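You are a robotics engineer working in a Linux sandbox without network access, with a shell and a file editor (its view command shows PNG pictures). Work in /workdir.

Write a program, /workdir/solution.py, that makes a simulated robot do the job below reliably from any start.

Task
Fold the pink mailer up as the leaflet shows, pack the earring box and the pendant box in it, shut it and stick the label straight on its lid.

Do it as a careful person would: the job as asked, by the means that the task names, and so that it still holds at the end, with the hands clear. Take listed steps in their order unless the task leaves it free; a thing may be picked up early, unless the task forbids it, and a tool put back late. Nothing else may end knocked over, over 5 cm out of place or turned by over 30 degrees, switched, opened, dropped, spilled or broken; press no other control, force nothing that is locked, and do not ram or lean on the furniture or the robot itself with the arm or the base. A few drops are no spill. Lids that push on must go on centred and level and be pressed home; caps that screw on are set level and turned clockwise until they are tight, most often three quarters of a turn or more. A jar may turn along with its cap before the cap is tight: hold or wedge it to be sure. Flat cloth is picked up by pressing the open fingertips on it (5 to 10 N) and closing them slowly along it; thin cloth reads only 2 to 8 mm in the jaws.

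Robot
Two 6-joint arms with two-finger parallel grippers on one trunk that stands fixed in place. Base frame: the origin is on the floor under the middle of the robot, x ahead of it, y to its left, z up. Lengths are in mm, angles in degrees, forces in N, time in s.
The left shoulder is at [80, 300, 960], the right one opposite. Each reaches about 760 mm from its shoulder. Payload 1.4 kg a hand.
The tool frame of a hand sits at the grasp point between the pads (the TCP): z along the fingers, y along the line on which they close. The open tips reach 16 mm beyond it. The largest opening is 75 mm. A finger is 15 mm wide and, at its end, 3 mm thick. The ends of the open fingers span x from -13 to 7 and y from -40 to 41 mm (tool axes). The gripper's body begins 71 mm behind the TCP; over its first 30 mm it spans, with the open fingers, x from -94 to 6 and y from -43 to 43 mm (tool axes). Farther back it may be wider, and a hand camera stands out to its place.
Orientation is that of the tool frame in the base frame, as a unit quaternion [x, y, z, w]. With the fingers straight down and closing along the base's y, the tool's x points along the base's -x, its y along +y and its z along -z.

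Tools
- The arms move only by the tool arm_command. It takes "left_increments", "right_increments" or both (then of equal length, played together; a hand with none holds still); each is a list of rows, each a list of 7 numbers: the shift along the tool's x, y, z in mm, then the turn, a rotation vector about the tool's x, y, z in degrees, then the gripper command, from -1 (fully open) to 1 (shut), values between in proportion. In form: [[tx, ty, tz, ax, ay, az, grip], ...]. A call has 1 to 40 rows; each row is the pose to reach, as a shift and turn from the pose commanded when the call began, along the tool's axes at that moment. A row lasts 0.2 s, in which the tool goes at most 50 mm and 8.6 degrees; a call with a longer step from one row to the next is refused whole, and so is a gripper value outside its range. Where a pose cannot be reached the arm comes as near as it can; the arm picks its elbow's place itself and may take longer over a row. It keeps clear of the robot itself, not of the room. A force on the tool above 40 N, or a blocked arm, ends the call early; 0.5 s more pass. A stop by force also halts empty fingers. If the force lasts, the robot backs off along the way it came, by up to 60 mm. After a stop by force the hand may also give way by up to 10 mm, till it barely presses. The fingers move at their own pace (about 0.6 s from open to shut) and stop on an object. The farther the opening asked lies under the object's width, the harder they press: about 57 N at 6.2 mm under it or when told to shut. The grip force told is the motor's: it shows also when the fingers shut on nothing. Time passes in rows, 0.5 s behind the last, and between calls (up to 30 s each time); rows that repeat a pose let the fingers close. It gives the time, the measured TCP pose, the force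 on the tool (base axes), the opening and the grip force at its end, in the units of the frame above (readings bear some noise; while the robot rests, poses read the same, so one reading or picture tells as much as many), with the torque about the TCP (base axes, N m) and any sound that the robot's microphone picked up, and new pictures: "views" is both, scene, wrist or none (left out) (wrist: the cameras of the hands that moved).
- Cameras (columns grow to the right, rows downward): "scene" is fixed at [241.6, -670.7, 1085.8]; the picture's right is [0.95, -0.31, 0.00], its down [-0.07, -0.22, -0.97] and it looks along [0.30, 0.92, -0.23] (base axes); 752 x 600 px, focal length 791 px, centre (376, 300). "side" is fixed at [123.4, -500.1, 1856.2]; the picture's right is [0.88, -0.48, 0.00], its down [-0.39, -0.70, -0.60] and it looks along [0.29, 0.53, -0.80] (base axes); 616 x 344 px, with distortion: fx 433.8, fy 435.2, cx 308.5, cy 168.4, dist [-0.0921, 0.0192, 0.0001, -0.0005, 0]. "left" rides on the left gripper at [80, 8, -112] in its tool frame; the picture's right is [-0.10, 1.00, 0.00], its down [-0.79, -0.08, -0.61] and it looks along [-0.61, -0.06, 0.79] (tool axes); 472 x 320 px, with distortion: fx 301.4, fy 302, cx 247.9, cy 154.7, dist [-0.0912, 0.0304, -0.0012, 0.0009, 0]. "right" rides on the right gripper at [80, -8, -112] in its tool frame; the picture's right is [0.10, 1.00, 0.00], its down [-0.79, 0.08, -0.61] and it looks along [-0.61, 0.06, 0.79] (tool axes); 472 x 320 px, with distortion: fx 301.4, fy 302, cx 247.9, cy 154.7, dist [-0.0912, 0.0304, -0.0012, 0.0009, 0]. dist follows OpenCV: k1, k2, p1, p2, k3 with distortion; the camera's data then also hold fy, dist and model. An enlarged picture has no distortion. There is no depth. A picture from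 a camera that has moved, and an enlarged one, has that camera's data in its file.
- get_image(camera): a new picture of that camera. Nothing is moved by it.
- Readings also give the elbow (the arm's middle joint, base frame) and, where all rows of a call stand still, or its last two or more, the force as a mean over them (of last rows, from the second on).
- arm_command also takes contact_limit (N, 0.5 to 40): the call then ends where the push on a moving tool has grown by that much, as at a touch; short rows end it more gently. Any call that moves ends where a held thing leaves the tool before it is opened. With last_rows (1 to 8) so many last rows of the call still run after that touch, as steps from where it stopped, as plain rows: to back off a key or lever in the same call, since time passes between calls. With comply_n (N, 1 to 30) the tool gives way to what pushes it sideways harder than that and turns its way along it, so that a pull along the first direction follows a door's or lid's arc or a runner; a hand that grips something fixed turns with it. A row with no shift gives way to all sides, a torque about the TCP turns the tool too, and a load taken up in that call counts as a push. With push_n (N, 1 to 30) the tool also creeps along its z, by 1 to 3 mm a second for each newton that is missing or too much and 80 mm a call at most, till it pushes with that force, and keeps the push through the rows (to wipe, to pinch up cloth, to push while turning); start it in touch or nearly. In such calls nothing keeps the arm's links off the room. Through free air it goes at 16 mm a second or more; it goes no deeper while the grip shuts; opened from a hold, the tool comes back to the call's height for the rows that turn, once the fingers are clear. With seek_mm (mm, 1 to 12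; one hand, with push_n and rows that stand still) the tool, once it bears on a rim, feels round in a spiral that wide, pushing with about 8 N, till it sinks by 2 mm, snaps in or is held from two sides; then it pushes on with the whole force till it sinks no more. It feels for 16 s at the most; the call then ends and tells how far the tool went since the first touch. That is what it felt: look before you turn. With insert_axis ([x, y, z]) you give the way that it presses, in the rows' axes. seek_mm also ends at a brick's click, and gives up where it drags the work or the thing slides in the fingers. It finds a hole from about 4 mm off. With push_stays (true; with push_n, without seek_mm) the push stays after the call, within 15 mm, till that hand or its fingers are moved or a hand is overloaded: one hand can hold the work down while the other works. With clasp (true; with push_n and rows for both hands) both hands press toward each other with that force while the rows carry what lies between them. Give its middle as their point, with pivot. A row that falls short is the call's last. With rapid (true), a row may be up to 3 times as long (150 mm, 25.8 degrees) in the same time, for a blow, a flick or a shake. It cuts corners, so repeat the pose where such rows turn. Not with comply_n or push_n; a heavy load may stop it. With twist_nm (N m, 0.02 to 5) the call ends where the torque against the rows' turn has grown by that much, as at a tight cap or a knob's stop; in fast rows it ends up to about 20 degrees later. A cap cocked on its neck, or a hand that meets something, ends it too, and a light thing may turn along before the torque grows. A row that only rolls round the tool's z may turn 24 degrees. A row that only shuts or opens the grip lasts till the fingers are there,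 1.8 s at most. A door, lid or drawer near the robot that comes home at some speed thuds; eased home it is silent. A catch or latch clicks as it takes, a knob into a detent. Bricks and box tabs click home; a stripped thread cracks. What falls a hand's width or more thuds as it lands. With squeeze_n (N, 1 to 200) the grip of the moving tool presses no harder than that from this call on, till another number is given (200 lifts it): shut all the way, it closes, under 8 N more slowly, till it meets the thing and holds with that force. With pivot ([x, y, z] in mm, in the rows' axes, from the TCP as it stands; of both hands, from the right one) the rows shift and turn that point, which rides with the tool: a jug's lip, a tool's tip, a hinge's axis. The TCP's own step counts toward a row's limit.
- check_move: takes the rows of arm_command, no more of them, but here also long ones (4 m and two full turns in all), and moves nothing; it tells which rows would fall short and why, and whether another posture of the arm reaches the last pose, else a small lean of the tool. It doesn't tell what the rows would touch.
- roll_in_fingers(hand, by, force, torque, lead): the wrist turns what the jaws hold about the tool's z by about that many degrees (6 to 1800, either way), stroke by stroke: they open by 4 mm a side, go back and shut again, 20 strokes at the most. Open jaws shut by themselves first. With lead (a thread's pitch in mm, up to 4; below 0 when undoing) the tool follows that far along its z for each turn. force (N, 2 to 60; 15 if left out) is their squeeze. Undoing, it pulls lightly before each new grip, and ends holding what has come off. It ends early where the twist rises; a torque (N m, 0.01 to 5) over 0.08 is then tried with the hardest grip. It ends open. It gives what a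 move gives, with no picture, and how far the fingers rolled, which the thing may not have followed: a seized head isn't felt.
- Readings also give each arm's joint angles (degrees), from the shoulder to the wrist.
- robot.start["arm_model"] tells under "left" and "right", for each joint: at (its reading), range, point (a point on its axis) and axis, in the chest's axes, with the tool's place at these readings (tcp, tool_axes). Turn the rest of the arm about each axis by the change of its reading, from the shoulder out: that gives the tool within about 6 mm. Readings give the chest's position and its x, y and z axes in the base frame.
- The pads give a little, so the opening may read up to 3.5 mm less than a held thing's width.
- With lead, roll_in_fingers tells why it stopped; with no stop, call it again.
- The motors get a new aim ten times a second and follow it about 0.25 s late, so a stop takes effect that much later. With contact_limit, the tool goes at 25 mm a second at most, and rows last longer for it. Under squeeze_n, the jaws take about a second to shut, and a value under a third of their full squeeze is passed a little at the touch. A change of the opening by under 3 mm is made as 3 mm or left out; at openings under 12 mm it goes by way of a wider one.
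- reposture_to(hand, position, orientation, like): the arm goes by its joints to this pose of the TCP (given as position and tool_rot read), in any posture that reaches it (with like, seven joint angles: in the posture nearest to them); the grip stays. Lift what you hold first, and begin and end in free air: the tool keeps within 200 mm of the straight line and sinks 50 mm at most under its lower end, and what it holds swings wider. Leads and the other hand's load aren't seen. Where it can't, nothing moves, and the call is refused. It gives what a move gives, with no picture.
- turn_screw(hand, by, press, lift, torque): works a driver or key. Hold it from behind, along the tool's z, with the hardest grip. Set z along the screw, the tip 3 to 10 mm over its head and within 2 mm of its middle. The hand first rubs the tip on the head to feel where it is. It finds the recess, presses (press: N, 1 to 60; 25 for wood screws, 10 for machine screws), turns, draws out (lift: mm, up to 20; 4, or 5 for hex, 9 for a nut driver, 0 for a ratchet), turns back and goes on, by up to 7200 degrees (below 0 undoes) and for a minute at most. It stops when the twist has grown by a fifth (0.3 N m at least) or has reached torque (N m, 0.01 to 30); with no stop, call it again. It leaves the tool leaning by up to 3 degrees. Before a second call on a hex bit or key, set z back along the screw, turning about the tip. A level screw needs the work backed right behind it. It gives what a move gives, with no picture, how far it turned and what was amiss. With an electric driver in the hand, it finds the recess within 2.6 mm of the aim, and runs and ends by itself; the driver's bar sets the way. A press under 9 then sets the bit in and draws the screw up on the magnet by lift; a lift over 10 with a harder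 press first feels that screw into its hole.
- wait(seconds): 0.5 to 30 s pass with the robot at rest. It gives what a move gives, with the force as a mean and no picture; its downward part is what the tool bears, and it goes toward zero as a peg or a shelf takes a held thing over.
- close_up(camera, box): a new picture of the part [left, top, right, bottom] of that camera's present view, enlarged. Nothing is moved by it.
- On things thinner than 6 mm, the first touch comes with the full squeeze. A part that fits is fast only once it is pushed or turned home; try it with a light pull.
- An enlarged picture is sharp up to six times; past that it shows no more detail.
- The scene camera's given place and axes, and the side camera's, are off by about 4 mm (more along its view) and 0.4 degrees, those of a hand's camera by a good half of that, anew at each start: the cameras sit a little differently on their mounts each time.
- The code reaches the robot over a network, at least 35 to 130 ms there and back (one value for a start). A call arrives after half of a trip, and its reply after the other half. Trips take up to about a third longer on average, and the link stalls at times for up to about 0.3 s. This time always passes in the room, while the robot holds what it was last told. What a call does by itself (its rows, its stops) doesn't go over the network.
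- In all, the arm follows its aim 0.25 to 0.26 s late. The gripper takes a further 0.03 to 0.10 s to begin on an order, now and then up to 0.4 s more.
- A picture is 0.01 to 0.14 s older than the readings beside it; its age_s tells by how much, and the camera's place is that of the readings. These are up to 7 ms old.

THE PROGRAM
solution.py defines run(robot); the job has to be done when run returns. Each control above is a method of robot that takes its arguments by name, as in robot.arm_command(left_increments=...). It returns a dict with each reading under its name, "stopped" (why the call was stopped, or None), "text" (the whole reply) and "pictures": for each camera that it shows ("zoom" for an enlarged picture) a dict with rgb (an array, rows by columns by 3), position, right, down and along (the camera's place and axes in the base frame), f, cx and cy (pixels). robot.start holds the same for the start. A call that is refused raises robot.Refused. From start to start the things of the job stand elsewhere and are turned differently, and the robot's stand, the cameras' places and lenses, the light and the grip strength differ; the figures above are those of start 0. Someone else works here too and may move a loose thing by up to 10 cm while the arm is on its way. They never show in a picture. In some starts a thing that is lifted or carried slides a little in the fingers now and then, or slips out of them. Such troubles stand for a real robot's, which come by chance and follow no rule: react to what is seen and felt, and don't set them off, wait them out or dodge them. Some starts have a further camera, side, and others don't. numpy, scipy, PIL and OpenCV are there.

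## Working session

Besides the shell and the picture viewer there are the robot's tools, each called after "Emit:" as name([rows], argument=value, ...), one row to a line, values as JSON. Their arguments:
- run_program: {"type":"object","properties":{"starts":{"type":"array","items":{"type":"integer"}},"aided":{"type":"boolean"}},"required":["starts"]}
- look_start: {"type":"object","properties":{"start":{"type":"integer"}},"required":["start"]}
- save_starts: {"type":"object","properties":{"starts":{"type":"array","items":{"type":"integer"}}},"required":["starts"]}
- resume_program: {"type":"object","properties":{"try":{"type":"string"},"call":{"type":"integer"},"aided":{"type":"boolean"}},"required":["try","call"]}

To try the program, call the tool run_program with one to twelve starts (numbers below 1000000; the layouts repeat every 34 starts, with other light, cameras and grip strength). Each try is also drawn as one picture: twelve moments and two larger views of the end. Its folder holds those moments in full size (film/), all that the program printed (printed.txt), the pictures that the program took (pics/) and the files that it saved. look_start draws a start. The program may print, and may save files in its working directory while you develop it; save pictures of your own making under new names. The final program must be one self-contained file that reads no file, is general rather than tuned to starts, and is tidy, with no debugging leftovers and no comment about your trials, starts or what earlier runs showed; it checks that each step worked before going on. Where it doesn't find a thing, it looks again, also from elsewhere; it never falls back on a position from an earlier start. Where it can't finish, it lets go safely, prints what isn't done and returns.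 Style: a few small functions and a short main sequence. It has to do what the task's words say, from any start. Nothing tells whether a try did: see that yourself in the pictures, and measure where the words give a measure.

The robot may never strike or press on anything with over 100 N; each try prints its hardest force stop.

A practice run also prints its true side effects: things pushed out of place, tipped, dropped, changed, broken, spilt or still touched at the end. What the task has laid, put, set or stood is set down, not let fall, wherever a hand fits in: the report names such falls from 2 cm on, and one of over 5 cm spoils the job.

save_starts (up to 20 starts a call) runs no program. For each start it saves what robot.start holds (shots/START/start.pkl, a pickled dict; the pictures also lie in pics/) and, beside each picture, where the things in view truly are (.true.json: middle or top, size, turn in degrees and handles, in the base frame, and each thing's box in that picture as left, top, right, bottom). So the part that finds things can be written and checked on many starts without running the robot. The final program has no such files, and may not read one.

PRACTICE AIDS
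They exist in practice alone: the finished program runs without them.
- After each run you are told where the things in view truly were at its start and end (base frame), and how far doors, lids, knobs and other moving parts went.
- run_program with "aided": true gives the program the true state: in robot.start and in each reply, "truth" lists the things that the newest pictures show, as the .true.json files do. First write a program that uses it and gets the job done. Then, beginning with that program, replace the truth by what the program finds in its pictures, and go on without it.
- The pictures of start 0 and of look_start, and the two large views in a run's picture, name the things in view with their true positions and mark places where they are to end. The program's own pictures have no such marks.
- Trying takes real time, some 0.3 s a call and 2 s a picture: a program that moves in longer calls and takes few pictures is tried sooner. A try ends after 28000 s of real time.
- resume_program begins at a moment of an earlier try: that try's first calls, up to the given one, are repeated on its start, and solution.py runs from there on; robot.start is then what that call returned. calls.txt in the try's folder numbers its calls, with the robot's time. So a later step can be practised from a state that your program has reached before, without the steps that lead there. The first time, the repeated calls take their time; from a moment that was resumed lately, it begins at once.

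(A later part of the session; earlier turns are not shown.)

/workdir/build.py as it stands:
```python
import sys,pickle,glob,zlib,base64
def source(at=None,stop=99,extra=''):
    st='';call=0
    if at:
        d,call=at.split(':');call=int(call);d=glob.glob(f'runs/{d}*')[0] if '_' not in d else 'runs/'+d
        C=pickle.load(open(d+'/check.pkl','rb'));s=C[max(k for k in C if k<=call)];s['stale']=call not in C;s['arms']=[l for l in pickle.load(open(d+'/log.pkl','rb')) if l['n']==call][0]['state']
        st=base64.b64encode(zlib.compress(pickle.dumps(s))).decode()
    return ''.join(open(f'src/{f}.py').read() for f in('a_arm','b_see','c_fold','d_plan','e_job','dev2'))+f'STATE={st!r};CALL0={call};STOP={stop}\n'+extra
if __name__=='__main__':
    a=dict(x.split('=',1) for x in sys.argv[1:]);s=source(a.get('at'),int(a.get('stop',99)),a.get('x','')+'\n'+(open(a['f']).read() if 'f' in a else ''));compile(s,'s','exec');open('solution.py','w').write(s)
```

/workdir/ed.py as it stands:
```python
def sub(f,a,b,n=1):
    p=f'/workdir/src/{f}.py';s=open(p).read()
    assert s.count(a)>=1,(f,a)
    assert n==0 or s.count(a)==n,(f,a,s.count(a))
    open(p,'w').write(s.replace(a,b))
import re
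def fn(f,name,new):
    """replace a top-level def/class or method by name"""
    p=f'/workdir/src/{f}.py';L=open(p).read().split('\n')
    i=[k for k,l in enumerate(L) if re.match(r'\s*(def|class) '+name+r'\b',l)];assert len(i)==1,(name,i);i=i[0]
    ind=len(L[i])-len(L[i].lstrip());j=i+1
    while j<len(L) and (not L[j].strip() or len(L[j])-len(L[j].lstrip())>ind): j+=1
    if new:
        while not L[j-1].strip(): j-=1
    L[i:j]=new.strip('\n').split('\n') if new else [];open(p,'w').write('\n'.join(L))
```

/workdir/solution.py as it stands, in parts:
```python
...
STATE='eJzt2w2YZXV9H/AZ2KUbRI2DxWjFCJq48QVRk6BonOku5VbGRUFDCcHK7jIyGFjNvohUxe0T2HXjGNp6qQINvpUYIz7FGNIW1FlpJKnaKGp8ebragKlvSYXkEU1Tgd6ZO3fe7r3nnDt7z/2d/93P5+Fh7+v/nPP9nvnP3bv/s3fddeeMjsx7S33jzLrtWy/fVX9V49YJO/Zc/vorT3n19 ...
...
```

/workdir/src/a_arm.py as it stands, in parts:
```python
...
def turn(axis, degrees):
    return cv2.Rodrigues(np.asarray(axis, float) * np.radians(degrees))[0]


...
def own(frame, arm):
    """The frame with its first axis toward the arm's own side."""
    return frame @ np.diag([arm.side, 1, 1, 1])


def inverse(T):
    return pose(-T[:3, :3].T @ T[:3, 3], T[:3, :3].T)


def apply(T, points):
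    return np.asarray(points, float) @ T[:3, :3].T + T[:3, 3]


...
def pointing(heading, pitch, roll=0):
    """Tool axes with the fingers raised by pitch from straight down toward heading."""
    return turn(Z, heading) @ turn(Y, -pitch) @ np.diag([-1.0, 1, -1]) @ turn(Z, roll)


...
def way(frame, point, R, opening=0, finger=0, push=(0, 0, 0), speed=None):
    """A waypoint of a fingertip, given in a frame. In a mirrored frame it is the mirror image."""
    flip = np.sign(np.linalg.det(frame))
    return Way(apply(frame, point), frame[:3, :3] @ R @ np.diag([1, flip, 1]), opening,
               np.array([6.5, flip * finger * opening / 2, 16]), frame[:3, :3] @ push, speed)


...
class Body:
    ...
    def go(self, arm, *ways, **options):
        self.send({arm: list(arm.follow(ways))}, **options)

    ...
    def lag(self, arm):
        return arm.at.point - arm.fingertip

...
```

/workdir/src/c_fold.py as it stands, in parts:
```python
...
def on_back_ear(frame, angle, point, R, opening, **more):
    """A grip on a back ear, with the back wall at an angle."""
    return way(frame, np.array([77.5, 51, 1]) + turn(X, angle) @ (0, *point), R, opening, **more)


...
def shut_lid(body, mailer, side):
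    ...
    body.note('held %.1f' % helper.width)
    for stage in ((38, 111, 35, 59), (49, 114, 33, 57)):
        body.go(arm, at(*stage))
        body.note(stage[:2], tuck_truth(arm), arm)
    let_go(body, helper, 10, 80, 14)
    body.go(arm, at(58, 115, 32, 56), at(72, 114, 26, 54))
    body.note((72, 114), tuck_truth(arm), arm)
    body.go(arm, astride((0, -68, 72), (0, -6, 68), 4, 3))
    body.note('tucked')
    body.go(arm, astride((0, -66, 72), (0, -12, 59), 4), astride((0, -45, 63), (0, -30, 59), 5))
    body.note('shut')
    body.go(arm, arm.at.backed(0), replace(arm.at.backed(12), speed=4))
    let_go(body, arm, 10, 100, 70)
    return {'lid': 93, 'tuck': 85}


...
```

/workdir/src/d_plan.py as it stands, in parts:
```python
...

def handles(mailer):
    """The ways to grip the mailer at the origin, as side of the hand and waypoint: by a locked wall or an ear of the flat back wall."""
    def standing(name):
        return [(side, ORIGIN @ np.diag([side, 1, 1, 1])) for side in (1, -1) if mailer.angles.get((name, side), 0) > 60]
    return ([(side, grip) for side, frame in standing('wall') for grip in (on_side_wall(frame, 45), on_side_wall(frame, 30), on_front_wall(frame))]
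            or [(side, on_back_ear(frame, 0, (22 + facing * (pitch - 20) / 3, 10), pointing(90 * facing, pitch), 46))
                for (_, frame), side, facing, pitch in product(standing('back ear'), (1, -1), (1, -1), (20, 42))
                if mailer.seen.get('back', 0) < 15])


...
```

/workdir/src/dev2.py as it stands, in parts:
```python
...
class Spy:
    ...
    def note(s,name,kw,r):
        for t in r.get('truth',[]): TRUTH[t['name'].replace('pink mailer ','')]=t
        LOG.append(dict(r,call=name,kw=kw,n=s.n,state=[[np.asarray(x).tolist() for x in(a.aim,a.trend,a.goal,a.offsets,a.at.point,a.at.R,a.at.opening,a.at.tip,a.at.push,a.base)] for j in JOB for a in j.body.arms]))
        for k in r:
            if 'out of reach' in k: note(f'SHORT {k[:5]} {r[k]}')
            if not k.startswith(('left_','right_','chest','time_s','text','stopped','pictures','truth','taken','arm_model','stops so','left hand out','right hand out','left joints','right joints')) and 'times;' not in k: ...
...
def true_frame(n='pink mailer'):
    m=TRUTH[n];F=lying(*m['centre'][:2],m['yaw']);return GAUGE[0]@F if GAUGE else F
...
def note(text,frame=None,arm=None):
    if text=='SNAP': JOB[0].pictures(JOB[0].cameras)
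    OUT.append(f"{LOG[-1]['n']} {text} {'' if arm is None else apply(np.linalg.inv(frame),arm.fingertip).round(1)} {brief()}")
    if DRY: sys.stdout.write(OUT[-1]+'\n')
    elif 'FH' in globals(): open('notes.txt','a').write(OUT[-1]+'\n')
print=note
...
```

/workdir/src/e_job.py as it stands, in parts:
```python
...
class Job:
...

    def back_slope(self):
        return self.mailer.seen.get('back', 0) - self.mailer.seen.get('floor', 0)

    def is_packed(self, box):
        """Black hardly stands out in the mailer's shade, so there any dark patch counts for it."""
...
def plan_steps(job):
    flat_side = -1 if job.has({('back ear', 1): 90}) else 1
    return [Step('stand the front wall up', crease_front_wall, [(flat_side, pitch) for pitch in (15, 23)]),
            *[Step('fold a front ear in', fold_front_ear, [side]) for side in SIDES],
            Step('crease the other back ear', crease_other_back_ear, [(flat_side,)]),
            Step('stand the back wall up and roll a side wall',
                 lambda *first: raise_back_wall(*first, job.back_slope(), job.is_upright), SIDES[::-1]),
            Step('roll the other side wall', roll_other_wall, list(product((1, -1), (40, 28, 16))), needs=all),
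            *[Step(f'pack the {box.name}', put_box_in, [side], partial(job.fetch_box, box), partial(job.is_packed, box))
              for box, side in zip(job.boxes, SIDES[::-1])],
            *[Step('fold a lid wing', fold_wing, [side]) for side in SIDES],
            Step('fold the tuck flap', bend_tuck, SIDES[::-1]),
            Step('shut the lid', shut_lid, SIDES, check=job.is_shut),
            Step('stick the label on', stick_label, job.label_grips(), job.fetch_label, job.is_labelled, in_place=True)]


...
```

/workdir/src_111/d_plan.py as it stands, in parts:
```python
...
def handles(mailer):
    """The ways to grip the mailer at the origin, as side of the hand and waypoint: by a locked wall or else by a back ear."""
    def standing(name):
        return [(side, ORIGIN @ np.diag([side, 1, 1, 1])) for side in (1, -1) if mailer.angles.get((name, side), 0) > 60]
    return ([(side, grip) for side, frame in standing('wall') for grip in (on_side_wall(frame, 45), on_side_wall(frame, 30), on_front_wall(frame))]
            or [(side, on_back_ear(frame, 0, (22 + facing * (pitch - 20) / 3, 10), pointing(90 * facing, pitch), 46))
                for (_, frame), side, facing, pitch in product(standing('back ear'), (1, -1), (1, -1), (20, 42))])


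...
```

```bash
cd /workdir && cat src/a_arm.py && cat x3.py && cat lid.py && cat src/dev2.py
```

```text
import re
from contextlib import suppress
from copy import copy
from dataclasses import dataclass, field, replace
from functools import cached_property, partial
from itertools import product, takewhile

import cv2
import numpy as np
from scipy import ndimage, sparse
from scipy.optimize import least_squares
from scipy.sparse.csgraph import dijkstra
from scipy.spatial import cKDTree
from scipy.spatial.transform import Rotation

HANDS = ('left', 'right')
TABLE = 740.0
X, Y, Z = np.eye(3)
JOINTS = [0, 1, 3, 4, 5, 6]
STIFFNESS = np.array([80, 80, 80, 10, 10, 10.0])
STRAIGHT_ELBOW = 33
WRIST = np.array([-44.05, 0, -166.3])
SHOULDER, UPPER_ARM, FOREARM, WRIST_LINK, WRIST_MOTOR = 40.9 + 20j, 264, 245 + 60j, 74, 74 - 70j
LAG, LAG_BY_LOAD = np.array([0.35, -0.08, 0.43, 0.6, 0.56, 0.62]), np.array([0, 3.4, 1.45, 3.9, 5.5, 0])
SAG, SAG_BY_LOAD = np.array([0.02, -0.19, 0.09, 0, 0.04, 0.05]), np.array([0, 1, 0.2, 0.6, 3.8, 0])
BACKLASH = np.array([0.19, 0.04, 0.02, 0.1, 0.1, 0.08])
DROOP = np.array([0, 1.2, 1, 4.3, 6, 2])
HAND_MIDDLE = np.array([-30, 0, -90])


class Mishap(Exception):
    """Something did not go as meant."""


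def unit(v):
    v = np.asarray(v, float)
    return v / np.linalg.norm(v, axis=-1, keepdims=True)


def turn(axis, degrees):
    return cv2.Rodrigues(np.asarray(axis, float) * np.radians(degrees))[0]


def turn_of(R):
    return Rotation.from_matrix(R[:3, :3]).as_rotvec(degrees=True)


def pose(position=(0, 0, 0), R=np.eye(3)):
    T = np.eye(4)
    T[:3, :3], T[:3, 3] = R, position
    return T


def lying(x, y, yaw, height=0):
    return pose((x, y, TABLE + height), turn(Z, yaw))


def place_of(frame):
    return np.array([*frame[:2, 3], np.degrees(np.arctan2(frame[1, 0], frame[0, 0]))])


def nudge(change):
    return pose(change[:3], turn(change[3:], 1))


def own(frame, arm):
    """The frame with its first axis toward the arm's own side."""
    return frame @ np.diag([arm.side, 1, 1, 1])


def inverse(T):
    return pose(-T[:3, :3].T @ T[:3, 3], T[:3, :3].T)


def apply(T, points):
    return np.asarray(points, float) @ T[:3, :3].T + T[:3, 3]


def between(A, B, t):
    return pose(A[:3, 3] * (1 - t) + B[:3, 3] * t, A[:3, :3] @ turn(turn_of(inverse(A) @ B), t))


def apart(A, B):
    return np.linalg.norm(A[:3, 3] - B[:3, 3]), np.linalg.norm(turn_of(inverse(A) @ B))


def pointing(heading, pitch, roll=0):
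    """Tool axes with the fingers raised by pitch from straight down toward heading."""
    return turn(Z, heading) @ turn(Y, -pitch) @ np.diag([-1.0, 1, -1]) @ turn(Z, roll)


@dataclass
class Way:
    """A waypoint: the point tip of the tool lies at point and pushes with push. speed is in mm a row, None for brisk."""
    point: np.ndarray
    R: np.ndarray
    opening: float
    tip: np.ndarray
    push: np.ndarray = field(default_factory=lambda: np.zeros(3))
    speed: float = None

    @property
    def tool(self):
        return pose(self.point - self.R @ self.tip, self.R)

    def backed(self, up, back=0):
        """The waypoint so far above this one and back along the fingers, with no push."""
        return replace(self, point=self.point + up * Z - back * self.R[:, 2], push=np.zeros(3), speed=None)

    def above(self, height):
        return self.backed(max(0, TABLE + height - self.point[2]))

    def carried(self, motion, **changes):
        return replace(self, point=apply(motion, self.point), R=motion[:3, :3] @ self.R, **changes)


def way(frame, point, R, opening=0, finger=0, push=(0, 0, 0), speed=None):
    """A waypoint of a fingertip, given in a frame. In a mirrored frame it is the mirror image."""
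    flip = np.sign(np.linalg.det(frame))
    return Way(apply(frame, point), frame[:3, :3] @ R @ np.diag([1, flip, 1]), opening,
               np.array([6.5, flip * finger * opening / 2, 16]), frame[:3, :3] @ push, speed)


class Arm:
    """One arm's kinematics, with the errors of its joints' zeros (offsets) and of its mounting (base)."""

    def __init__(self, name, start):
        model, chest = start['arm_model'][name], np.array(start['chest position'])
        self.name = name
        self.side = 1 if name == 'right' else -1
        self.zero = np.array(model['at'])[JOINTS]
        self.points = np.array(model['point'])[JOINTS] + chest
        self.axes = unit(np.array(model['axis'])[JOINTS])
        self.low, self.high = np.array(model['range'])[JOINTS].T
        self.low[2] = STRAIGHT_ELBOW
        self.tool = pose(np.array(model['tcp']) + chest, Rotation.from_matrix(np.transpose(model['tool_axes'])).as_matrix())
        self.offsets, self.base = np.zeros(6), np.eye(4)
        self.read(start)
        self.aim, self.trend = self.joints, np.zeros(6)
        self.start_afresh(min(75.0, self.width))

    def read(self, reply):
        self.joints = np.array(reply[self.name + '_joint angles'])[JOINTS]
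        self.width = reply[self.name + '_width']

    def start_afresh(self, opening):
        self.goal = self.links + self.offsets
        self.at = Way(self.pose[:3, 3], self.pose[:3, :3], opening, np.zeros(3))

    def load(self, joints):
        """The lever of the hand's weight about each joint, in metres."""
        T, points, axes = self.chain(joints)
        return -np.cross(axes, apply(T, HAND_MIDDLE) - points)[:, 2] / 1000

    @property
    def links(self):
        """The joint angles as read, with what the gears give."""
        return self.joints + DROOP * self.load(self.joints) + BACKLASH * np.tanh(5 * (self.joints - self.aim))

    @property
    def pose(self):
        return self.forward(self.links + self.offsets)

    @property
    def fingertip(self):
        return apply(self.pose, self.at.tip)

    def chain(self, joints):
        R, t, points, axes = self.base[:3, :3], self.base[:3, 3], np.empty((6, 3)), np.empty((6, 3))
        for i, angle in enumerate(joints - self.zero):
            points[i], axes[i] = R @ self.points[i] + t, R @ self.axes[i]
            R = R @ turn(self.axes[i], angle)
            t = points[i] - R @ self.points[i]
        return pose(t, R) @ self.tool, points, axes

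    def forward(self, joints):
        return self.chain(joints)[0]

    def solve(self, tools):
        """The true joint angles for tool poses, and how many degrees they keep from their limits."""
        tools = inverse(self.base) @ tools
        x, y, z = np.moveaxis(tools[..., :3, :] @ (*WRIST, 1) - self.points[0], -1, 0)
        heading = np.arctan2(y, x)
        level = np.moveaxis(tools[..., 0, :3] + 1j * tools[..., 1, :3], -1, 0) * np.exp(-1j * heading)
        pitch = np.arctan2(-level[2].real, -tools[..., 2, 2])
        side, roll = -np.arcsin(level[2].imag), np.arctan2(level[0].imag, level[1].imag)
        span = z + 1j * np.hypot(x, y) - SHOULDER + WRIST_LINK * np.exp(1j * pitch)
        bend = np.arccos(np.clip((abs(span) ** 2 - UPPER_ARM ** 2 - abs(FOREARM) ** 2) / (2 * UPPER_ARM * abs(FOREARM)), -1, 1))
        shoulder = np.angle(span / (UPPER_ARM + abs(FOREARM) * np.exp(1j * bend)))
        elbow = bend + np.angle(FOREARM)
        joints = np.degrees(np.stack([self.side * heading, shoulder, elbow, pitch - shoulder - elbow + np.pi,
                                      self.side * side + np.pi / 2, self.side * roll], -1))
        return joints, np.minimum(joints - self.offsets - self.low, self.high + self.offsets - joints).min(-1)

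    def forearm(self, joints):
        """Points from the elbow to the wrist's motor."""
        heading, shoulder, elbow, wrist = np.exp(1j * np.radians(np.moveaxis(joints[..., None, :4] * (self.side, 1, 1, 1), -1, 0)))
        beyond = FOREARM.conjugate() * np.array([0.4, 0.6, 0.8, 1, 1]) + wrist * WRIST_MOTOR * np.array([0, 0, 0, 0, 1])
        span = SHOULDER + shoulder * (UPPER_ARM + elbow * beyond)
        return apply(self.base, self.points[0] + np.stack([span.imag * heading.real, span.imag * heading.imag, span.real], -1))

    def rows(self, start, end):
        """The rows between two waypoints. The tip goes straight and the hand turns as the joints would."""
        first, last = self.solve(np.array([start.tool, end.tool]))[0]
        size = max(np.linalg.norm(end.point - apply(start.tool, end.tip)), 0.5 * abs(end.opening - start.opening))
        least = max(apart(start.tool, end.tool)[1] / 4.5, abs(last - first).max() / 8, np.linalg.norm(end.push - start.push) / 2.5)
        if end.speed:
            shares = np.linspace(0, 1, int(max(size / end.speed, least)) + 2)
        else:
            shares = 0.5 - 0.5 * np.cos(np.linspace(0, np.pi, int(max(0.9 * np.sqrt(size), size / 23, least)) + 2))
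        return [Way(start.point + t * (end.point - start.point), self.forward(first + t * (last - first))[:3, :3],
                    start.opening + t * (end.opening - start.opening), start.tip + t * (end.tip - start.tip),
                    start.push + t * (end.push - start.push)) for t in shares[1:-1]] + [end]

    def aim_for(self, joints, row):
        """The joint command that takes the soft, sticky arm to the true angles joints with the row's push."""
        self.trend = np.clip(self.trend + (joints - self.goal) / 0.1, -1, 1)
        self.goal, self.at = joints, row
        T, points, axes = self.chain(joints)
        give = np.degrees(np.cross(axes, apply(T, row.tip) - points) @ row.push / 1000 / STIFFNESS)
        give /= max(1, *np.divide(apart(T, self.forward(joints + give)), (70, 13)))
        load = self.load(joints)
        aim = joints - self.offsets - SAG - (DROOP + SAG_BY_LOAD) * load + (BACKLASH + LAG + LAG_BY_LOAD * abs(load)) * self.trend + give
        return np.r_[np.clip(aim, self.low + 0.5, self.high - 0.5), row.opening]

    def follow(self, ways):
        for end in ways:
            for row in self.rows(self.at, end):
                unreachable(self, row, *self.solve(row.tool))
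                yield self.aim_for(self.solve(row.tool)[0], row)


class Body:
    def __init__(self, robot):
        self.robot = robot
        self.left, self.right = self.arms = [Arm(hand, robot.start) for hand in HANDS]
        self.clicked = False

    def hear(self, reply):
        for arm in self.arms:
            arm.read(reply)
        self.clicked |= 'click' in reply.get('heard', '')
        return reply

    def send(self, aims, **options):
        """Plays rows of joint commands and openings, by arm."""
        rows = {arm: [np.r_[arm.aim, aims[arm][0][6]]] for arm in aims}
        for k in range(max(map(len, aims.values()))):
            ends = {arm: (rows[arm][-1], aim[min(k, len(aim) - 1)]) for arm, aim in aims.items()}
            size = max(max(np.divide(apart(arm.forward(a[:6]), arm.forward(b[:6])), (44, 7.6))) for arm, (a, b) in ends.items())
            for arm in aims:
                rows[arm] += list(np.linspace(*ends[arm], int(size) + 2)[1:])
        for first in range(1, max(map(len, rows.values())), 40):
            call = {}
            for arm in aims:
                part, back = rows[arm][first:first + 40], inverse(arm.forward(arm.aim))
                steps = [(back @ arm.forward(row[:6]), np.clip(1 - row[6] / 37.5, -1, 1)) for row in part]
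                call[arm.name + '_increments'] = [np.r_[T[:3, 3], turn_of(T), grip].tolist() for T, grip in steps]
                arm.aim = part[-1][:6]
            reply = self.hear(self.robot.arm_command(**call, **options))
            if reply['stopped']:
                return self.after_stop(reply['stopped'], {arm: rows[arm][first:] for arm in aims}, options)
            if barred := re.search(r'row (\d+): the arm would meet', reply['text']):
                return self.after_halt({arm: rows[arm][first + int(barred[1]) - 2:] for arm in aims})

    def after_stop(self, stop, rows, options):
        """Card that flicks off a finger ends a call just as a lost load does. The move goes on; the fingers' width tells which it was."""
        note(stop)
        rest = {arm: [np.r_[arm.aim, arm.at.opening]] for arm in self.arms}
        for arm in self.arms:
            arm.aim = arm.joints
        if slip := re.search(r'row (\d+).*held thing', stop):
            return self.send({**rest, **{arm: rows[arm][int(slip[1]) - 1:] for arm in rows}}, **options)
        self.break_off(self.arms, stop)

    def after_halt(self, rest):
        """The robot has halted at the first of these rows to keep clear of itself. That will do if little of the way was left."""
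        for arm, rows in rest.items():
            arm.aim = rows[0][:6]
        if any(apart(arm.forward(arm.aim), arm.forward(rows[-1][:6]))[0] > 30 + 70 * arm.at.push.any() for arm, rows in rest.items()):
            self.break_off(rest, 'the arm cannot get there')

    def break_off(self, arms, why):
        for arm in arms:
            arm.trend = np.zeros(6)
            arm.start_afresh(arm.at.opening)
        raise Mishap(why)

    def go(self, arm, *ways, **options):
        self.send({arm: list(arm.follow(ways))}, **options)

    def together(self, frame, point, R):
        """Both arms at once, to mirrored waypoints."""
        self.send({arm: list(arm.follow([way(own(frame, arm), point, R)])) for arm in self.arms})

    def hop(self, arm, end, height=110):
        """Over everything to a waypoint."""
        self.go(arm, replace(arm.at, push=np.zeros(3)), arm.at.above(height), end.above(height), end)

    def park(self, arm, mailer):
        """To the place beside the mailer from where the hand's camera sees all of it."""
        frame = lying(*np.clip(mailer[:2, 3], (390, -90), (500, 110)), -90)
        self.hop(arm, way(own(frame, arm), (240, -80, 150), pointing(122, 38)))
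        if np.linalg.norm(self.lag(arm)) > 8:
            self.restate_aim(arm)

    def restate_aim(self, arm):
        """Rows count from the last command, which is unknown once a row has fallen short."""
        note(f'astray: {self.lag(arm).round(1)}')
        aim = inverse(arm.base) @ arm.forward(arm.aim)
        with suppress(self.robot.Refused):
            self.hear(self.robot.reposture_to(hand=arm.name, position=aim[:3, 3].tolist(), like=np.insert(arm.aim, 2, 0).tolist(),
                                              orientation=Rotation.from_matrix(aim[:3, :3]).as_quat().tolist()))
        note(f'now {self.lag(arm).round(1)}')

    def wait(self, seconds):
        self.hear(self.robot.wait(seconds=seconds))

    def heard_click(self):
        """Whether a click was heard since this was last asked."""
        clicked, self.clicked = self.clicked, False
        return clicked

    def lag(self, arm):
        return arm.at.point - arm.fingertip

    def feel(self, arm, thinnest, thickest):
        if not thinnest <= arm.width <= thickest:
            raise Mishap(f'the {arm.name} fingers stand {arm.width} mm apart')

    def verify(self, check, otherwise):
        if not check():
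            raise Mishap(otherwise)

    def expect(self, arm, tolerance, otherwise):
        if np.linalg.norm(self.lag(arm)) > tolerance:
            raise Mishap(otherwise)

    def pair(self, side):
        """The arm of a side and the other one."""
        return self.arms[::-side]
def trial(job):
    body=job.body;mailer=pickle.loads(zlib.decompress(base64.b64decode(STATE)))['things'][0][0];arm=body.right
    def astride(front, rear, force, speed=4):
        lean = np.degrees(np.arctan2(*np.subtract(rear, front)[:0:-1]))
        return way(own(mailer, arm), front, turn(X, lean) @ pointing(180, 54), np.linalg.norm(np.subtract(rear, front)), 1, -force * Z, speed)
    def snap():
        body.robot.close_up(camera='scene',box=[130,130,430,370]);job.pictures(job.cameras[:2])
    snap()
    body.go(arm, astride((0, -68, 72), (0, -6, 68), 4, 3));note(f'tucked {body.lag(arm)@mailer[:3,:3]}');snap()
    for force in (4,7,10):
        body.go(arm, astride((0, -66, 72), (0, -12, 59), force));note(f'{force} {body.lag(arm)@mailer[:3,:3]}')
    snap()
    body.go(arm, astride((0, -45, 63), (0, -30, 59), 5));note(f'shut {body.lag(arm)@mailer[:3,:3]}')
"""python lid.py RUN... : per stage of the first shut_lid: errors of both fingertips"""
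import sys,tr,re,numpy as np,glob
g=tr.module()
for d in [x[5:] for a in sys.argv[1:] for x in sorted(glob.glob(f'runs/{a}*'))]:
    N=[int(l.split()[0]) for l in open(f'runs/{d}/notes.txt') if re.match(r'\d+ (\((2[3-9]|[3-9]\d), |tucked)',l)][:5]
    if not N: continue
    o=[]
    for g,job,l in tr.replay(d,g):
        if l['n'] in N:
            a=[a for a in job.body.arms if a.name+'_increments' in l['kw']][0];F=g.inverse(job.mailer.frame);rear=a.at.tip*(1,-1,1)
            e=[(g.apply(F@a.pose,t)-g.apply(F@a.at.tool,t))[1:] for t in(a.at.tip,rear)];m=g.apply(F,g.true_frame()[:3,3])[1]
            o.append('f%3.0f%4.0f r%3.0f%4.0f m%2.0f L%2.0f T%3.0f'%(*e[0],*e[1],m,g.TRUTH['lid']['now'],g.TRUTH['tuck flap']['now']))
    print(d[:3],d[9:].ljust(2),a.name[0],' | '.join(o))


import pickle,base64,zlib,time,sys
np.set_printoptions(precision=2,suppress=True,linewidth=200)
LOG=[];TRUTH={};WHY=[];JOB=[];CHECK={};GAUGE=[];LAST={};DRY=False;OUT=[]
class Spy:
    def __init__(s,r):
        s.r=r;s.start=r.start;s.Refused=r.Refused;s.n=CALL0;s.note('start',{},r.start)
    def note(s,name,kw,r):
        for t in r.get('truth',[]): TRUTH[t['name'].replace('pink mailer ','')]=t
        LOG.append(dict(r,call=name,kw=kw,n=s.n,state=[[np.asarray(x).tolist() for x in(a.aim,a.trend,a.goal,a.offsets,a.at.point,a.at.R,a.at.opening,a.at.tip,a.at.push,a.base)] for j in JOB for a in j.body.arms]))
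        for k in r:
            if 'out of reach' in k: note(f'SHORT {k[:5]} {r[k]}')
            if not k.startswith(('left_','right_','chest','time_s','text','stopped','pictures','truth','taken','arm_model','stops so','left hand out','right hand out','left joints','right joints')) and 'times;' not in k: note(f'!! {k} {r[k]}')
    def __getattr__(s,name):
        def f(**kw):
            r=getattr(s.r,name)(**kw);s.n+=1;s.note(name,kw,r);return r
        return f
SHORT={'front wall':('F','front'),'back wall':('B','back'),'lid':('Lid','lid'),'tuck flap':('Tk','tuck')}
for w,sd in(('left',-1),('right',1)):
    for a,b,c in(('front ear','FE','front ear'),('back ear','BE','back ear'),('outer wall','O','wall'),('wall top','T','rim'),('inner wall','I','lining'),('lid wing','W','wing')): SHORT[f'{w} {a}']=(w[0]+b,(c,sd))
def true_frame(n='pink mailer'):
    m=TRUTH[n];F=lying(*m['centre'][:2],m['yaw']);return GAUGE[0]@F if GAUGE else F
def tuck_truth(arm):
    if DRY or 'tuck flap' not in TRUTH or 'lid' not in TRUTH: return np.eye(4)
    return own(true_frame(),arm)@pose((0,51,.75),turn(X,TRUTH.get('back wall',{'now':90})['now']-90))@pose((0,0,58.4),turn(X,TRUTH['lid']['now']))@pose((0,0,99.6),turn(X,TRUTH['tuck flap']['now']))
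def brief():
    now={s:f"{TRUTH[n]['now']:.0f}" for n,(s,_) in SHORT.items() if n in TRUTH and abs(TRUTH[n]['now']-float(LAST.get(s,0)))>2.5}
    if 'pink mailer' in TRUTH and GAUGE and (p:=place_of(true_frame())) is not None and abs(p-LAST.get('p',0)).max()>2.5: LAST['p']=p;now['M']='%.0f,%.0f,%.0f'%tuple(p)
    LAST.update(now);return ' '.join(k+v for k,v in now.items())
def note(text,frame=None,arm=None):
    if text=='SNAP': JOB[0].pictures(JOB[0].cameras)
    OUT.append(f"{LOG[-1]['n']} {text} {'' if arm is None else apply(np.linalg.inv(frame),arm.fingertip).round(1)} {brief()}")
    if DRY: sys.stdout.write(OUT[-1]+'\n')
    elif 'FH' in globals(): open('notes.txt','a').write(OUT[-1]+'\n')
print=note
Body.note=lambda s,*a:DRY or note(*a)
def compare(job):
    if DRY: return
    if 'pink mailer' not in TRUTH: return note(f"at {place_of(job.mailer.frame).round()} "+' '.join(f"{s}{job.mailer.seen[c]:.0f}" for s,c in SHORT.values() if c in job.mailer.seen))
    e=place_of(inverse(true_frame())@job.mailer.frame)
    if 'label' in TRUTH and abs((p:=place_of(inverse(true_frame()@LABEL_PLACE)@true_frame('label')))[:2]).max()<70: note(f"label {p.round(1)} z{TRUTH['label']['centre'][2]}")
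    note(f"err {e.round(1)} "+' '.join(f"{s}~{job.mailer.seen.get(c,0):.0f}/{TRUTH[n]['now']:.0f}" for n,(s,c) in SHORT.items() if n in TRUTH and s[1:] not in('T','I') and abs(job.mailer.seen.get(c,0)-TRUTH[n]['now'])>(25 if 'E' in s else 7)))
def unreachable(arm,end,joints,miss):
    if miss<1 and 'unreach' not in OUT[-1]: note(f'unreachable {arm.name} {end.point.round()} {joints.round()} {miss:.0f}')
def state(job):
    return dict(cams=[(c.error,c.grey,c.gripper) for c in job.cameras],things=[(t.frame,dict(t.angles)) for t in[job.mailer,job.label]+job.boxes],names=[b.name for b in job.boxes],room=(job.room.edge,np.uint8(job.room.heights)),gauge=list(GAUGE))
def restore(job,s):
    for a,x in zip(job.body.arms,s['arms']):
        x=[np.array(v) for v in x];a.aim,a.trend,a.goal,a.offsets=x[:4];a.at=Way(x[4],x[5],float(x[6]),x[7],x[8]);a.base=x[9]
    for c,x in zip(job.cameras,s['cams']): c.error,c.grey,c.gripper=x
    job.boxes=[b for n in s['names'] for b in job.boxes if b.name==n]
    for t,x in zip([job.mailer,job.label]+job.boxes,s['things']): t.frame,t.angles=x
    job.room=Room.__new__(Room);job.room.edge,job.room.heights=s['room'];job.room.furnish(job.boxes);job.stand=job.label.frame;GAUGE[:]=s['gauge']
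def run(robot):
    import faulthandler;global FH;FH=open('fault.txt','w');faulthandler.enable(FH)
    robot=Spy(robot);job=Job(robot);JOB[:]=[job];boxes=list(job.boxes);k=-1;note('go')
    try:
        if STATE:
            s=pickle.loads(zlib.decompress(base64.b64decode(STATE)));restore(job,s);k=s['step'];job.mailer.frame=true_frame() if s['stale'] else job.mailer.frame
        else:
            job.insist('survey',job.survey)
            if 'pink mailer' in TRUTH: GAUGE[:]=[job.mailer.frame@inverse(true_frame())]
        if k<0 and STOP>=0: CHECK[robot.n]=dict(state(job),step=-1);clear_table(job);k=0
        if 'trial' in globals() or STOP<0: return STOP<0 or trial(job)
        left,job.boxes=job.boxes,boxes;steps=plan_steps(job);job.boxes=left
        for k in range(k,min(STOP,len(steps))):
            CHECK[robot.n]=dict(state(job),step=k);WHY.clear();job.insist(steps[k].name,job.do,steps[k:])
        note('DONE')
    except Mishap as m: note(f'GAVE UP {m}')
    finally:
        if not DRY:
            pickle.dump(LOG,open('log.pkl','wb'));pickle.dump(CHECK,open('check.pkl','wb'));open('notes.txt','w').write('\n'.join(OUT)+'\n');sys.stdout.write(OUT[-1]+'\n')
```

```bash
cd /workdir && python lid.py 117 113 112 2>&1 | cut -c1-230
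```

```text
117 245 l f -1  -3 r -1  -3 m-2 L19 T113 | f  6  -1 r  6   1 m-2 L29 T122 | f  9   5 r  9   7 m-2 L33 T125 | f -4  -4 r -4  -4 m-3 L74 T116 | f  1  -8 r  1  -7 m-1 L89 T 91
117 246 l f  2  -2 r  2  -2 m-1 L15 T118 | f  8   1 r  8   2 m-3 L25 T125 | f  6   4 r  6   6 m-2 L35 T125 | f -3  -1 r -3  -0 m-4 L69 T124 | f  8  -5 r  8  -3 m-2 L83 T 96
117 247 r f  2  -3 r  2  -2 m-1 L14 T119 | f  6  -1 r  6   0 m-2 L26 T126 | f  7   3 r  6   4 m-2 L35 T127 | f -0   2 r -0   2 m-5 L64 T128 | f  3  -7 r  3  -6 m-2 L88 T 92
117 248 r f  2  -2 r  3  -1 m-1 L16 T117 | f  8   2 r  8   3 m-2 L26 T124 | f  8   6 r  7   8 m-1 L35 T124 | f -4  -1 r -4  -0 m-2 L70 T117 | f  4  -6 r  4  -5 m-0 L86 T 94
117 250 r f  1  -0 r  1  -0 m-31 L15 T115 | f  7   2 r  7   3 m-31 L27 T123 | f  7   6 r  7   8 m-31 L35 T125 | f -5   0 r -5   0 m-32 L70 T118 | f  3  -5 r  3  -4 m-29 L85 T 94
117 251 l f  1  -1 r  1  -1 m-1 L15 T114 | f  7  -1 r  7   1 m-1 L27 T124 | f  7   4 r  7   5 m-1 L36 T125 | f -4   1 r -4   2 m-4 L66 T123 | f  7  -5 r  7  -3 m 0 L82 T 97
117 252 r f  2  -1 r  2  -1 m-20 L15 T118 | f  4   0 r  4   1 m-19 L30 T120 | f  7   5 r  7   6 m-19 L36 T124 | f -4   0 r -4   0 m-21 L69 T119 | f  5  -6 r  5  -4 m-19 L83 T 96
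117 253 r f  3  -3 r  3  -2 m 0 L14 T118 | f  8  -0 r  8   1 m-0 L25 T126 | f 11  -1 r 10   1 m-3 L34 T133 | f  6   3 r  5   4 m-7 L57 T136 | f 17   2 r 17   7 m-6 L62 T112
117 255 l f  0  -3 r  0  -3 m-8 L18 T116 | f  7   1 r  7   2 m-9 L26 T123 | f  7   3 r  7   4 m-9 L36 T125 | f -1   0 r -1   0 m-11 L68 T125 | f  5  -7 r  5  -6 m-10 L86 T 93
117 266 l f -1  -8 r -0  -8 m-4 L16 T125 | f 11  -1 r 11   1 m-4 L18 T129 | f  8  -1 r  8   1 m-4 L34 T132 | f  2   4 r  2   4 m-4 L60 T133 | f 16   2 r 16   6 m-3 L64 T112
113 204 l f -0  -0 r -0  -0 m-1 L16 T113 | f  3   0 r  3   1 m-1 L30 T118 | f  7   2 r  7   4 m-2 L36 T125 | f -3  -0 r -3  -0 m-5 L67 T122 | f  2  -6 r  2  -6 m-3 L85 T 95
113 207 r f  2  -1 r  2  -1 m-63 L15 T117 | f  8   3 r  8   4 m-63 L25 T125 | f  6   5 r  6   6 m-63 L36 T126 | f -2   0 r -2   1 m-63 L69 T120 | f  4  -5 r  4  -5 m-61 L86 T 93
113 225 r f  1  -1 r  1  -0 m-0 L16 T116 | f  5   0 r  5   1 m-0 L29 T121 | f 10   1 r 10   3 m-1 L33 T131 | f -2  -0 r -2   0 m-4 L67 T125 | f  3  -6 r  3  -5 m-3 L86 T 94
113 226 r f  1  -0 r  2   0 m-1 L16 T114 | f  4  -1 r  4  -0 m-1 L33 T122 | f  8   5 r  8   6 m-1 L35 T125 | f -3  -1 r -3  -0 m-3 L70 T122 | f  4  -6 r  4  -5 m-1 L85 T 94
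113 227 l f -0  -3 r -0  -3 m-0 L17 T114 | f  6  -1 r  6   0 m 0 L29 T124 | f  7   4 r  7   5 m 0 L36 T124 | f -3   0 r -3   0 m-1 L69 T120 | f  0  -9 r  0  -9 m-0 L89 T 91
113 228 l f -0  -1 r -0  -0 m 0 L16 T115 | f  6   0 r  6   1 m 1 L26 T126 | f  6   5 r  5   6 m 1 L36 T126 | f -4   1 r -3   1 m 1 L68 T122 | f  3  -6 r  3  -4 m 2 L85 T 94
113 229 r f  3  -2 r  3  -2 m 1 L16 T116 | f  8  -1 r  8   0 m-2 L27 T128 | f  8   3 r  8   4 m-2 L35 T129 | f  1   1 r  1   2 m-2 L68 T127 | f  4  -6 r  4  -5 m-0 L87 T 92
113 230 l f -0  -3 r -0  -3 m 0 L17 T115 | f  7  -0 r  7   1 m 1 L28 T124 | f  8   4 r  8   6 m 0 L35 T124 | f -3   1 r -3   1 m-1 L69 T118 | f  6  -7 r  6  -5 m 1 L85 T 94
113 231 l f  1  -1 r  1  -1 m-1 L15 T115 | f  7   0 r  8   2 m-0 L28 T123 | f  7   5 r  7   6 m-0 L36 T124 | f -6  -2 r -6  -2 m-2 L72 T116 | f  4  -7 r  4  -5 m-1 L85 T 94
113 233 l f  0  -4 r  0  -4 m-1 L17 T118 | f  9   0 r  9   2 m 1 L27 T124 | f  8   5 r  8   6 m 1 L36 T124 | f -2  -2 r -2  -2 m 1 L72 T116 | f  3  -8 r  3  -7 m 3 L89 T 91
112 212 l f  2  -1 r  2  -1 m-1 L15 T119 | f  6   1 r  6   2 m-1 L27 T123 | f  9   5 r  9   7 m-2 L34 T127 | f -2  -2 r -2  -2 m-2 L72 T118 | f  3  -7 r  3  -5 m 0 L86 T 93
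112 213 l f -0  -3 r -0  -3 m-0 L17 T116 | f  7   0 r  7   2 m 0 L28 T123 | f  7   6 r  7   8 m 0 L35 T124 | f -6  -2 r -6  -2 m-1 L72 T115 | f  3  -7 r  3  -6 m 2 L87 T 92
112 214 l f  2  -2 r  2  -1 m-4 L15 T115 | f  5  -2 r  5  -1 m-3 L29 T122 | f  8   4 r  8   6 m-3 L35 T125 | f -4  -2 r -4  -2 m-5 L70 T120 | f -1  -7 r -1  -7 m-3 L87 T 92
112 215 l f -0  -2 r -0  -3 m-0 L17 T116 | f  6  -0 r  6   2 m-1 L28 T124 | f  8   4 r  8   5 m-1 L36 T126 | f -1  -1 r -1  -1 m-1 L72 T120 | f  4  -5 r  4  -4 m 0 L85 T 94
112 216 l f  2  -4 r  2  -4 m 1 L15 T118 | f  8  -0 r  8   1 m 0 L26 T126 | f  7   3 r  7   4 m 0 L35 T126 | f -2  -1 r -2  -1 m-1 L69 T124 | f  5  -7 r  5  -6 m 1 L86 T 94
112 217 r f -2  -4 r -2  -4 m-1 L18 T114 | f  8   0 r  8   2 m-2 L24 T127 | f  7   5 r  7   6 m-2 L35 T126 | f -3   0 r -3   0 m-2 L69 T120 | f  2  -8 r  2  -7 m 0 L88 T 92
112 218 r f  0  -2 r  1  -2 m-1 L15 T116 | f  7   0 r  7   2 m-1 L26 T125 | f  7   5 r  7   6 m-1 L35 T126 | f -4  -1 r -4  -1 m-2 L69 T119 | f  2  -7 r  2  -6 m 2 L87 T 92
112 219 r f  2  -1 r  2  -2 m 0 L15 T117 | f  7  -1 r  7   1 m-1 L28 T125 | f  8   3 r  8   4 m-1 L35 T127 | f -0  -0 r -0   0 m-0 L68 T125 | f  1  -6 r  1  -6 m 2 L87 T 92
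112 220 r f  0  -2 r  0  -2 m-2 L16 T116 | f  4  -1 r  4   0 m-3 L29 T122 | f  6   3 r  6   4 m-3 L36 T125 | f -4   0 r -4   1 m-6 L66 T126 | f  6  -5 r  6  -3 m-4 L83 T 96
112 221 l f -1  -2 r -1  -2 m-0 L19 T114 | f  6   0 r  6   2 m-2 L26 T122 | f  8   4 r  8   6 m-2 L35 T127 | f -4  -0 r -4   0 m-2 L69 T123 | f  1  -7 r  2  -7 m-1 L87 T 92
112 222 l f  1  -3 r  1  -2 m-1 L15 T116 | f  7   1 r  7   2 m-3 L24 T126 | f  5   4 r  5   5 m-3 L36 T126 | f -4  -0 r -4  -0 m-3 L68 T121 | f  4  -7 r  4  -4 m-1 L84 T 95
112 223 r f  0  -6 r  0  -5 m-4 L15 T122 | f  8   1 r  8   2 m-2 L26 T126 | f  8   6 r  8   7 m-2 L36 T127 | f -2  -0 r -2  -0 m-1 L70 T122 | f  2  -6 r  2  -5 m-0 L87 T 92
```

```bash
cd /workdir && grep -n "tuck" src/b_see.py | head; sed -n '/shut the lid/,$p' runs/117_start253/notes.txt | head -40 | cut -c1-170
cat > x3.py <<'EOF'
def trial(job):
    body=job.body;mailer=pickle.loads(zlib.decompress(base64.b64decode(STATE)))['things'][0][0];arm=body.right
    def astride(front, rear, force, speed=4):
        lean = np.degrees(np.arctan2(*np.subtract(rear, front)[:0:-1]))
        return way(own(mailer, arm), front, turn(X, lean) @ pointing(180, 54), np.linalg.norm(np.subtract(rear, front)), 1, -force * Z, speed)
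    def snap():
        body.robot.close_up(camera='scene',box=[130,130,430,370])
    def tell(s): note(f'{s} {body.lag(arm)@mailer[:3,:3]} {apply(inverse(mailer),true_frame()[:3,3]).round(1)}')
    body.go(arm, astride((0, -68, 72), (0, -6, 68), 4, 3));tell('tucked');snap()
    body.go(arm, astride((0, -76, 70), (0, -4, 68), 7, 2));tell('wide');snap()
    body.go(arm, astride((0, -76, 70), (0, -4, 60), 7, 2));tell('wide2');snap()
    body.go(arm, astride((0, -66, 72), (0, -12, 59), 4));tell('a')
    body.go(arm, astride((0, -45, 63), (0, -30, 59), 5));tell('shut');snap()
EOF
python build.py at=117_start253:316 f=x3.py
```

```text
13:              'tuck': ('lid', Y, 209, mirrored([(68.8, 209), (68.8, 246), (62, 258), (50, 263)]))}
303 shut the lid 0.00 [1]  
307 (6, 60) [ 1.5  2.8 31.9] Lid10
308 (16, 76) [ 1.7  3.1 40.2] Lid14 Tk80
309 (20, 96) [ 2.7  3.8 45.8] Tk106
310 (23, 109) [ 2.7  2.8 47.9] Tk118
311 held 1.4  Tk124 M378,54,-85
312 (38, 111) [ 6.1  4.4 48.1] Lid25
313 (49, 114) [ 6.3  3.1 50.7] Lid34 Tk133 lW88
316 (72, 114) [ 9.6  3.  45.1] Lid57 Tk136 M371,55,-90
317 tucked  Lid62 Tk112
318 shut  Lid54 Tk149 M382,75,-85
326 fit pink 588 26  Lid33 Tk87 M363,36,-79
326 err [-0.4 -2.5 -0.3]   
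326 shut the lid: the pictures do not show it done  
337 fit pink 600 13  
337 err [-0.6 -2.  -0.5]   
337 shut the lid 0.00 [-1]  
341 (6, 60) [ -9.2  28.4 -12.2] M370,49,-76
342 (16, 76) [-6.3 18.5 16.5] 
343 (20, 96) [-2.5  1.6 30.2] 
344 (23, 109) [-3.6  2.5 31.9] Lid36 Tk95 M375,51,-76
345 held 0.0  Tk99 M377,52,-73
346 (38, 111) [ 0.2  2.1 23.1] Lid54 Tk89
347 (49, 114) [ 1.4  1.4 22.5] Lid62 Tk86
350 (72, 114) [ 3.3  6.5 17.8] Lid83 Tk79
351 tucked  Tk74
352 shut  Lid87 Tk65
360 fit pink 600 4  Lid53 Tk69
360 err [-0.8 -1.1 -0.7]   
360 shut the lid: the pictures do not show it done  
371 fit pink 600 4  
371 err [-0.6 -1.1 -0.8]   
371 shut the lid 0.00 [-1]  
375 (6, 60) [-20.   36.7 -49.2] rW96 M384,79,-71
376 (16, 76) [-17.4  29.1 -18.6] 
377 (20, 96) [-13.2  12.9  -3. ] 
378 (23, 109) [-11.6   2.    2.7] 
379 held 0.0  rW92 M390,82,-68
380 (38, 111) [-6.9  5.  21.2] Lid61 Tk72
381 (49, 114) [-5.2  9.8 20.1] Lid71
```

Emit:
resume_program(try="117_start253", call=316, aided=true)

```text
start 253: the program ran to its end; ended at 820 s after 9 calls; force stops 0; side effects: mailer lid is still touched; picture: runs/119_start253/film.png
truly, at the start (base frame, mm): pink mailer middle [452.0, 169.0, 741.0], turned -106.0 degrees; earring box middle [316.0, 375.0, 749.0], turned 5.0 degrees; pink mailer inside top [456.0, 168.0, 742.0], turned -106.0 degrees; pendant box middle [411.0, 347.0, 750.0], turned 61.0 degrees; label middle [505.0, -232.0, 802.0], turned -98.0 degrees; pink mailer right inner wall middle [406.0, 3.0, 741.0], turned to 0.0 degrees (shut 90.0, open 0.0); pink mailer right front ear middle [350.0, 93.0, 741.0], turned to 0.0 degrees (shut 90.0, open 0.0); pink mailer right wall top middle [415.0, 32.0, 741.0], turned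 to 0.0 degrees (shut 90.0, open 0.0); pink mailer right outer wall middle [423.0, 63.0, 741.0], turned to -0.0 degrees (shut 90.0, open 0.0); pink mailer left front ear middle [404.0, 286.0, 741.0], turned to -0.0 degrees (shut 90.0, open 0.0); pink mailer front wall middle [376.0, 190.0, 741.0], turned to 0.0 degrees (shut 90.0, open 0.0); daisy clay bead middle [385.0, 420.0, 748.0], turned -90.0 degrees; pink mailer right back ear middle [501.0, 51.0, 741.0], turned to 0.0 degrees (shut 90.0, open 0.0); pink mailer left outer wall middle [482.0, 275.0, 741.0], turned to -0.0 degrees (shut 90.0, open 0.0); pink mailer left wall top middle [490.0, 305.0, 741.0], turned to 0.0 degrees (shut 90.0, open 0.0); white clay bead middle [455.0, 420.0, 745.0], turned -90.0 degrees
truly, at the end (base frame, mm): pink mailer inside top [372.0, 59.0, 742.0], turned -90.0 degrees; pendant box middle [367.0, 30.0, 751.0], turned 88.0 degrees; label middle [505.0, -232.0, 802.0], turned -98.0 degrees; pink mailer lid middle [368.0, 59.0, 797.0], turned to 91.2 degrees (shut 90.0, open 0.0); pink mailer tuck flap middle [318.0, 58.0, 769.0], turned to 88.4 degrees (shut 90.0, open 0.0); pink mailer front wall middle [316.0, 58.0, 770.0], turned to 89.2 degrees (shut 90.0, open 0.0); pink mailer right wall top middle [368.0, -20.0, 799.0], turned to 88.0 degrees (shut 90.0, open 0.0); pink mailer right lid wing middle [368.0, -14.0, 775.0], turned to 91.3 degrees (shut 90.0, open 0.0); pink mailer right inner wall middle [368.0, -17.0, 771.0], turned to 91.2 degrees (shut 90.0, open 0.0); pink mailer right outer wall middle [368.0, -23.0, 770.0], turned to 89.5 degrees (shut 90.0, open 0.0); pink mailer left wall top middle [367.0, 137.0, 799.0], turned to 88.5 degrees (shut 90.0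, open 0.0); pink mailer back wall middle [418.0, 59.0, 770.0], turned to 91.2 degrees (shut 90.0, open 0.0); pink mailer left lid wing middle [367.0, 131.0, 775.0], turned to 89.0 degrees (shut 90.0, open 0.0); pink mailer left outer wall middle [367.0, 140.0, 770.0], turned to 89.5 degrees (shut 90.0, open 0.0); pink mailer left inner wall middle [367.0, 134.0, 771.0], turned to 90.8 degrees (shut 90.0, open 0.0); daisy clay bead middle [385.0, 420.0, 748.0], turned -90.0 degrees
truly, parts that move: pink mailer right inner wall turns from 90 (shut) to 0 (open) degrees: 0 at the start, 0 to 91.2 on the way, 91.2 at the end; pink mailer right front ear turns from 90 (shut) to 0 (open) degrees: 0 at the start, 0 to 89.5 on the way, 89.4 at the end; pink mailer right wall top turns from 90 (shut) to 0 (open) degrees: 0 at the start, 0 to 88 on the way, 88 at the end; pink mailer right outer wall turns from 90 (shut) to 0 (open) degrees: -0 at the start, -0 to 89.5 on the way, 89.5 at the end; pink mailer left front ear turns from 90 (shut) to 0 (open) degrees: -0 at the start, -0 to -0 on the way, -0 at the end; pink mailer front wall turns from 90 (shut) to 0 (open) degrees: 0 at the start, 0 to 90.3 on the way, 89.2 at the end; pink mailer right back ear turns from 90 (shut) to 0 (open) degrees: 0 at the start, 0 to 0 on the way, 0 at the end; pink mailer left outer wall turns from 90 (shut) to 0 (open) degrees: -0 at the start, -0 to 89.5 on the way, 89.5 at the end
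324 shut [0.23 0.24 0.82] [-7.2 -6.3 -0. ]
```

```bash
cd /workdir && cat runs/119*/notes.txt | cut -c1-200
```

```text
316 go  F90 B91 Lid57 Tk136 lO90 lT88 lW88 rO90 rT88 rI91 rW91
317 tucked [  0.06 -17.16  -2.02] [-7.2 -6.3 -0. ]  Lid62 Tk113 M372,56,-90
319 wide [-6.98 -5.41 10.36] [-7.2 -6.3 -0. ]  Lid91 Tk88 rFE89
321 wide2 [ -0.58 -11.32   5.71] [-7.2 -6.3 -0. ]  
323 a [ 0.14 -5.72  1.87] [-7.2 -6.3 -0. ]  
324 shut [0.23 0.24 0.82] [-7.2 -6.3 -0. ]  
```

```bash
cd /workdir && python - <<'EOF'
from ed import *
sub('c_fold', """    body.note('tucked')
""", """    body.note('tucked %.1f' % np.linalg.norm(body.lag(arm)[:2]))
    if np.linalg.norm(body.lag(arm)[:2]) > 10:  # the crease is wedged between the fingers
        body.go(arm, astride((0, -76, 70), (0, -4, 68), 6.5, 2))
        body.note('WEDGED')
""")
sub('d_plan', '''def handles(mailer):
    """The ways to grip the mailer at the origin, as side of the hand and waypoint: by a locked wall or an ear of the flat back wall."""''',
'''def back_slope(mailer):
    return mailer.seen.get('back', 0) - mailer.seen.get('floor', 0)


def handles(mailer):
    """The ways to grip the mailer at the origin, as side of the hand and waypoint: by a locked wall or else by a back ear."""''')
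sub('d_plan', """on_back_ear(frame, 0, (22 + facing""", """on_back_ear(frame, back_slope(mailer), (22 + facing""")
sub('d_plan', """(1, -1), (1, -1), (20, 42))
                if mailer.seen.get('back', 0) < 15])""", """(1, -1), (1, -1), (20, 42))])""")
sub('e_job', """    def back_slope(self):
        return self.mailer.seen.get('back', 0) - self.mailer.seen.get('floor', 0)

""", "")
sub('e_job', "job.back_slope()", "back_slope(job.mailer)")
EOF
grep -n "seen" src/b_see.py; cat x4.py
python - <<'EOF'
import numpy as np
from scipy import sparse
from scipy.sparse.csgraph import dijkstra
from scipy.spatial import cKDTree
for n in (0,3):
  try:
    a,b=cKDTree(np.arange(n*5.).reshape(n,5)).query_pairs(1.8,output_type='ndarray').T
    g=sparse.csr_matrix((np.zeros(0),(a,b)),(n,n))
    print(dijkstra(g,False,np.zeros(0,int),return_predecessors=True,min_only=True))
  except Exception as e: print(n,repr(e))
EOF
```

```text
246:    seen: dict = field(default_factory=dict)
305:            self.frame, self.seen = lying(*x[:3], self.height), dict(zip(creases, x[3:]))
306:            self.angles.update({crease: angle if angle and self.seen[crease] / angle > 0.75 else self.seen[crease] for crease, angle in folds.items()})
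TRIES=6;CAP=[]
def raise_back_wall(body, mailer, side, start, is_upright):
    first, second = body.pair(side);top,hold=92,86
    if type(body) is Body and not CAP:
        CAP.append([(92,50),(63,56),(92,76),(92,86),(92,86),(92,86)][int(abs(mailer[0,3])*1000)%6]);top,hold=CAP[0];note(f'cap {CAP}')
    for arm, point, angles, pitch in ((first, (25, 14), (start, 46), 12), (second, (20, 24), (46, top), -34)):
        frame = own(mailer, arm)
        pinch(body, arm, on_back_ear(frame, angles[0], point, ahead(pitch + angles[0]), 34))
        if arm is second:
            let_go(body, first)
            body.park(first, mailer)
        body.go(arm, *(on_back_ear(frame, a, point, ahead(pitch + a), 0, speed=5) for a in np.linspace(*angles, 5)[1:]))
    body.go(second, *(on_back_ear(frame, a, point, ahead(pitch + a), 0, speed=5) for a in np.linspace(top,hold,2+(top-hold)//12)[1:]))
    body.note('back up')
    slip_under_wall(body, mailer, side)
    body.verify(partial(is_upright, first), 'the back wall has sunk back')
    return {'back': 88, **roll_side_wall(body, mailer, side)}
(array([], dtype=float64), array([], dtype=int32), array([], dtype=int32))
(array([inf, inf, inf]), array([-9999, -9999, -9999], dtype=int32), array([-9999, -9999, -9999], dtype=int32))
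```

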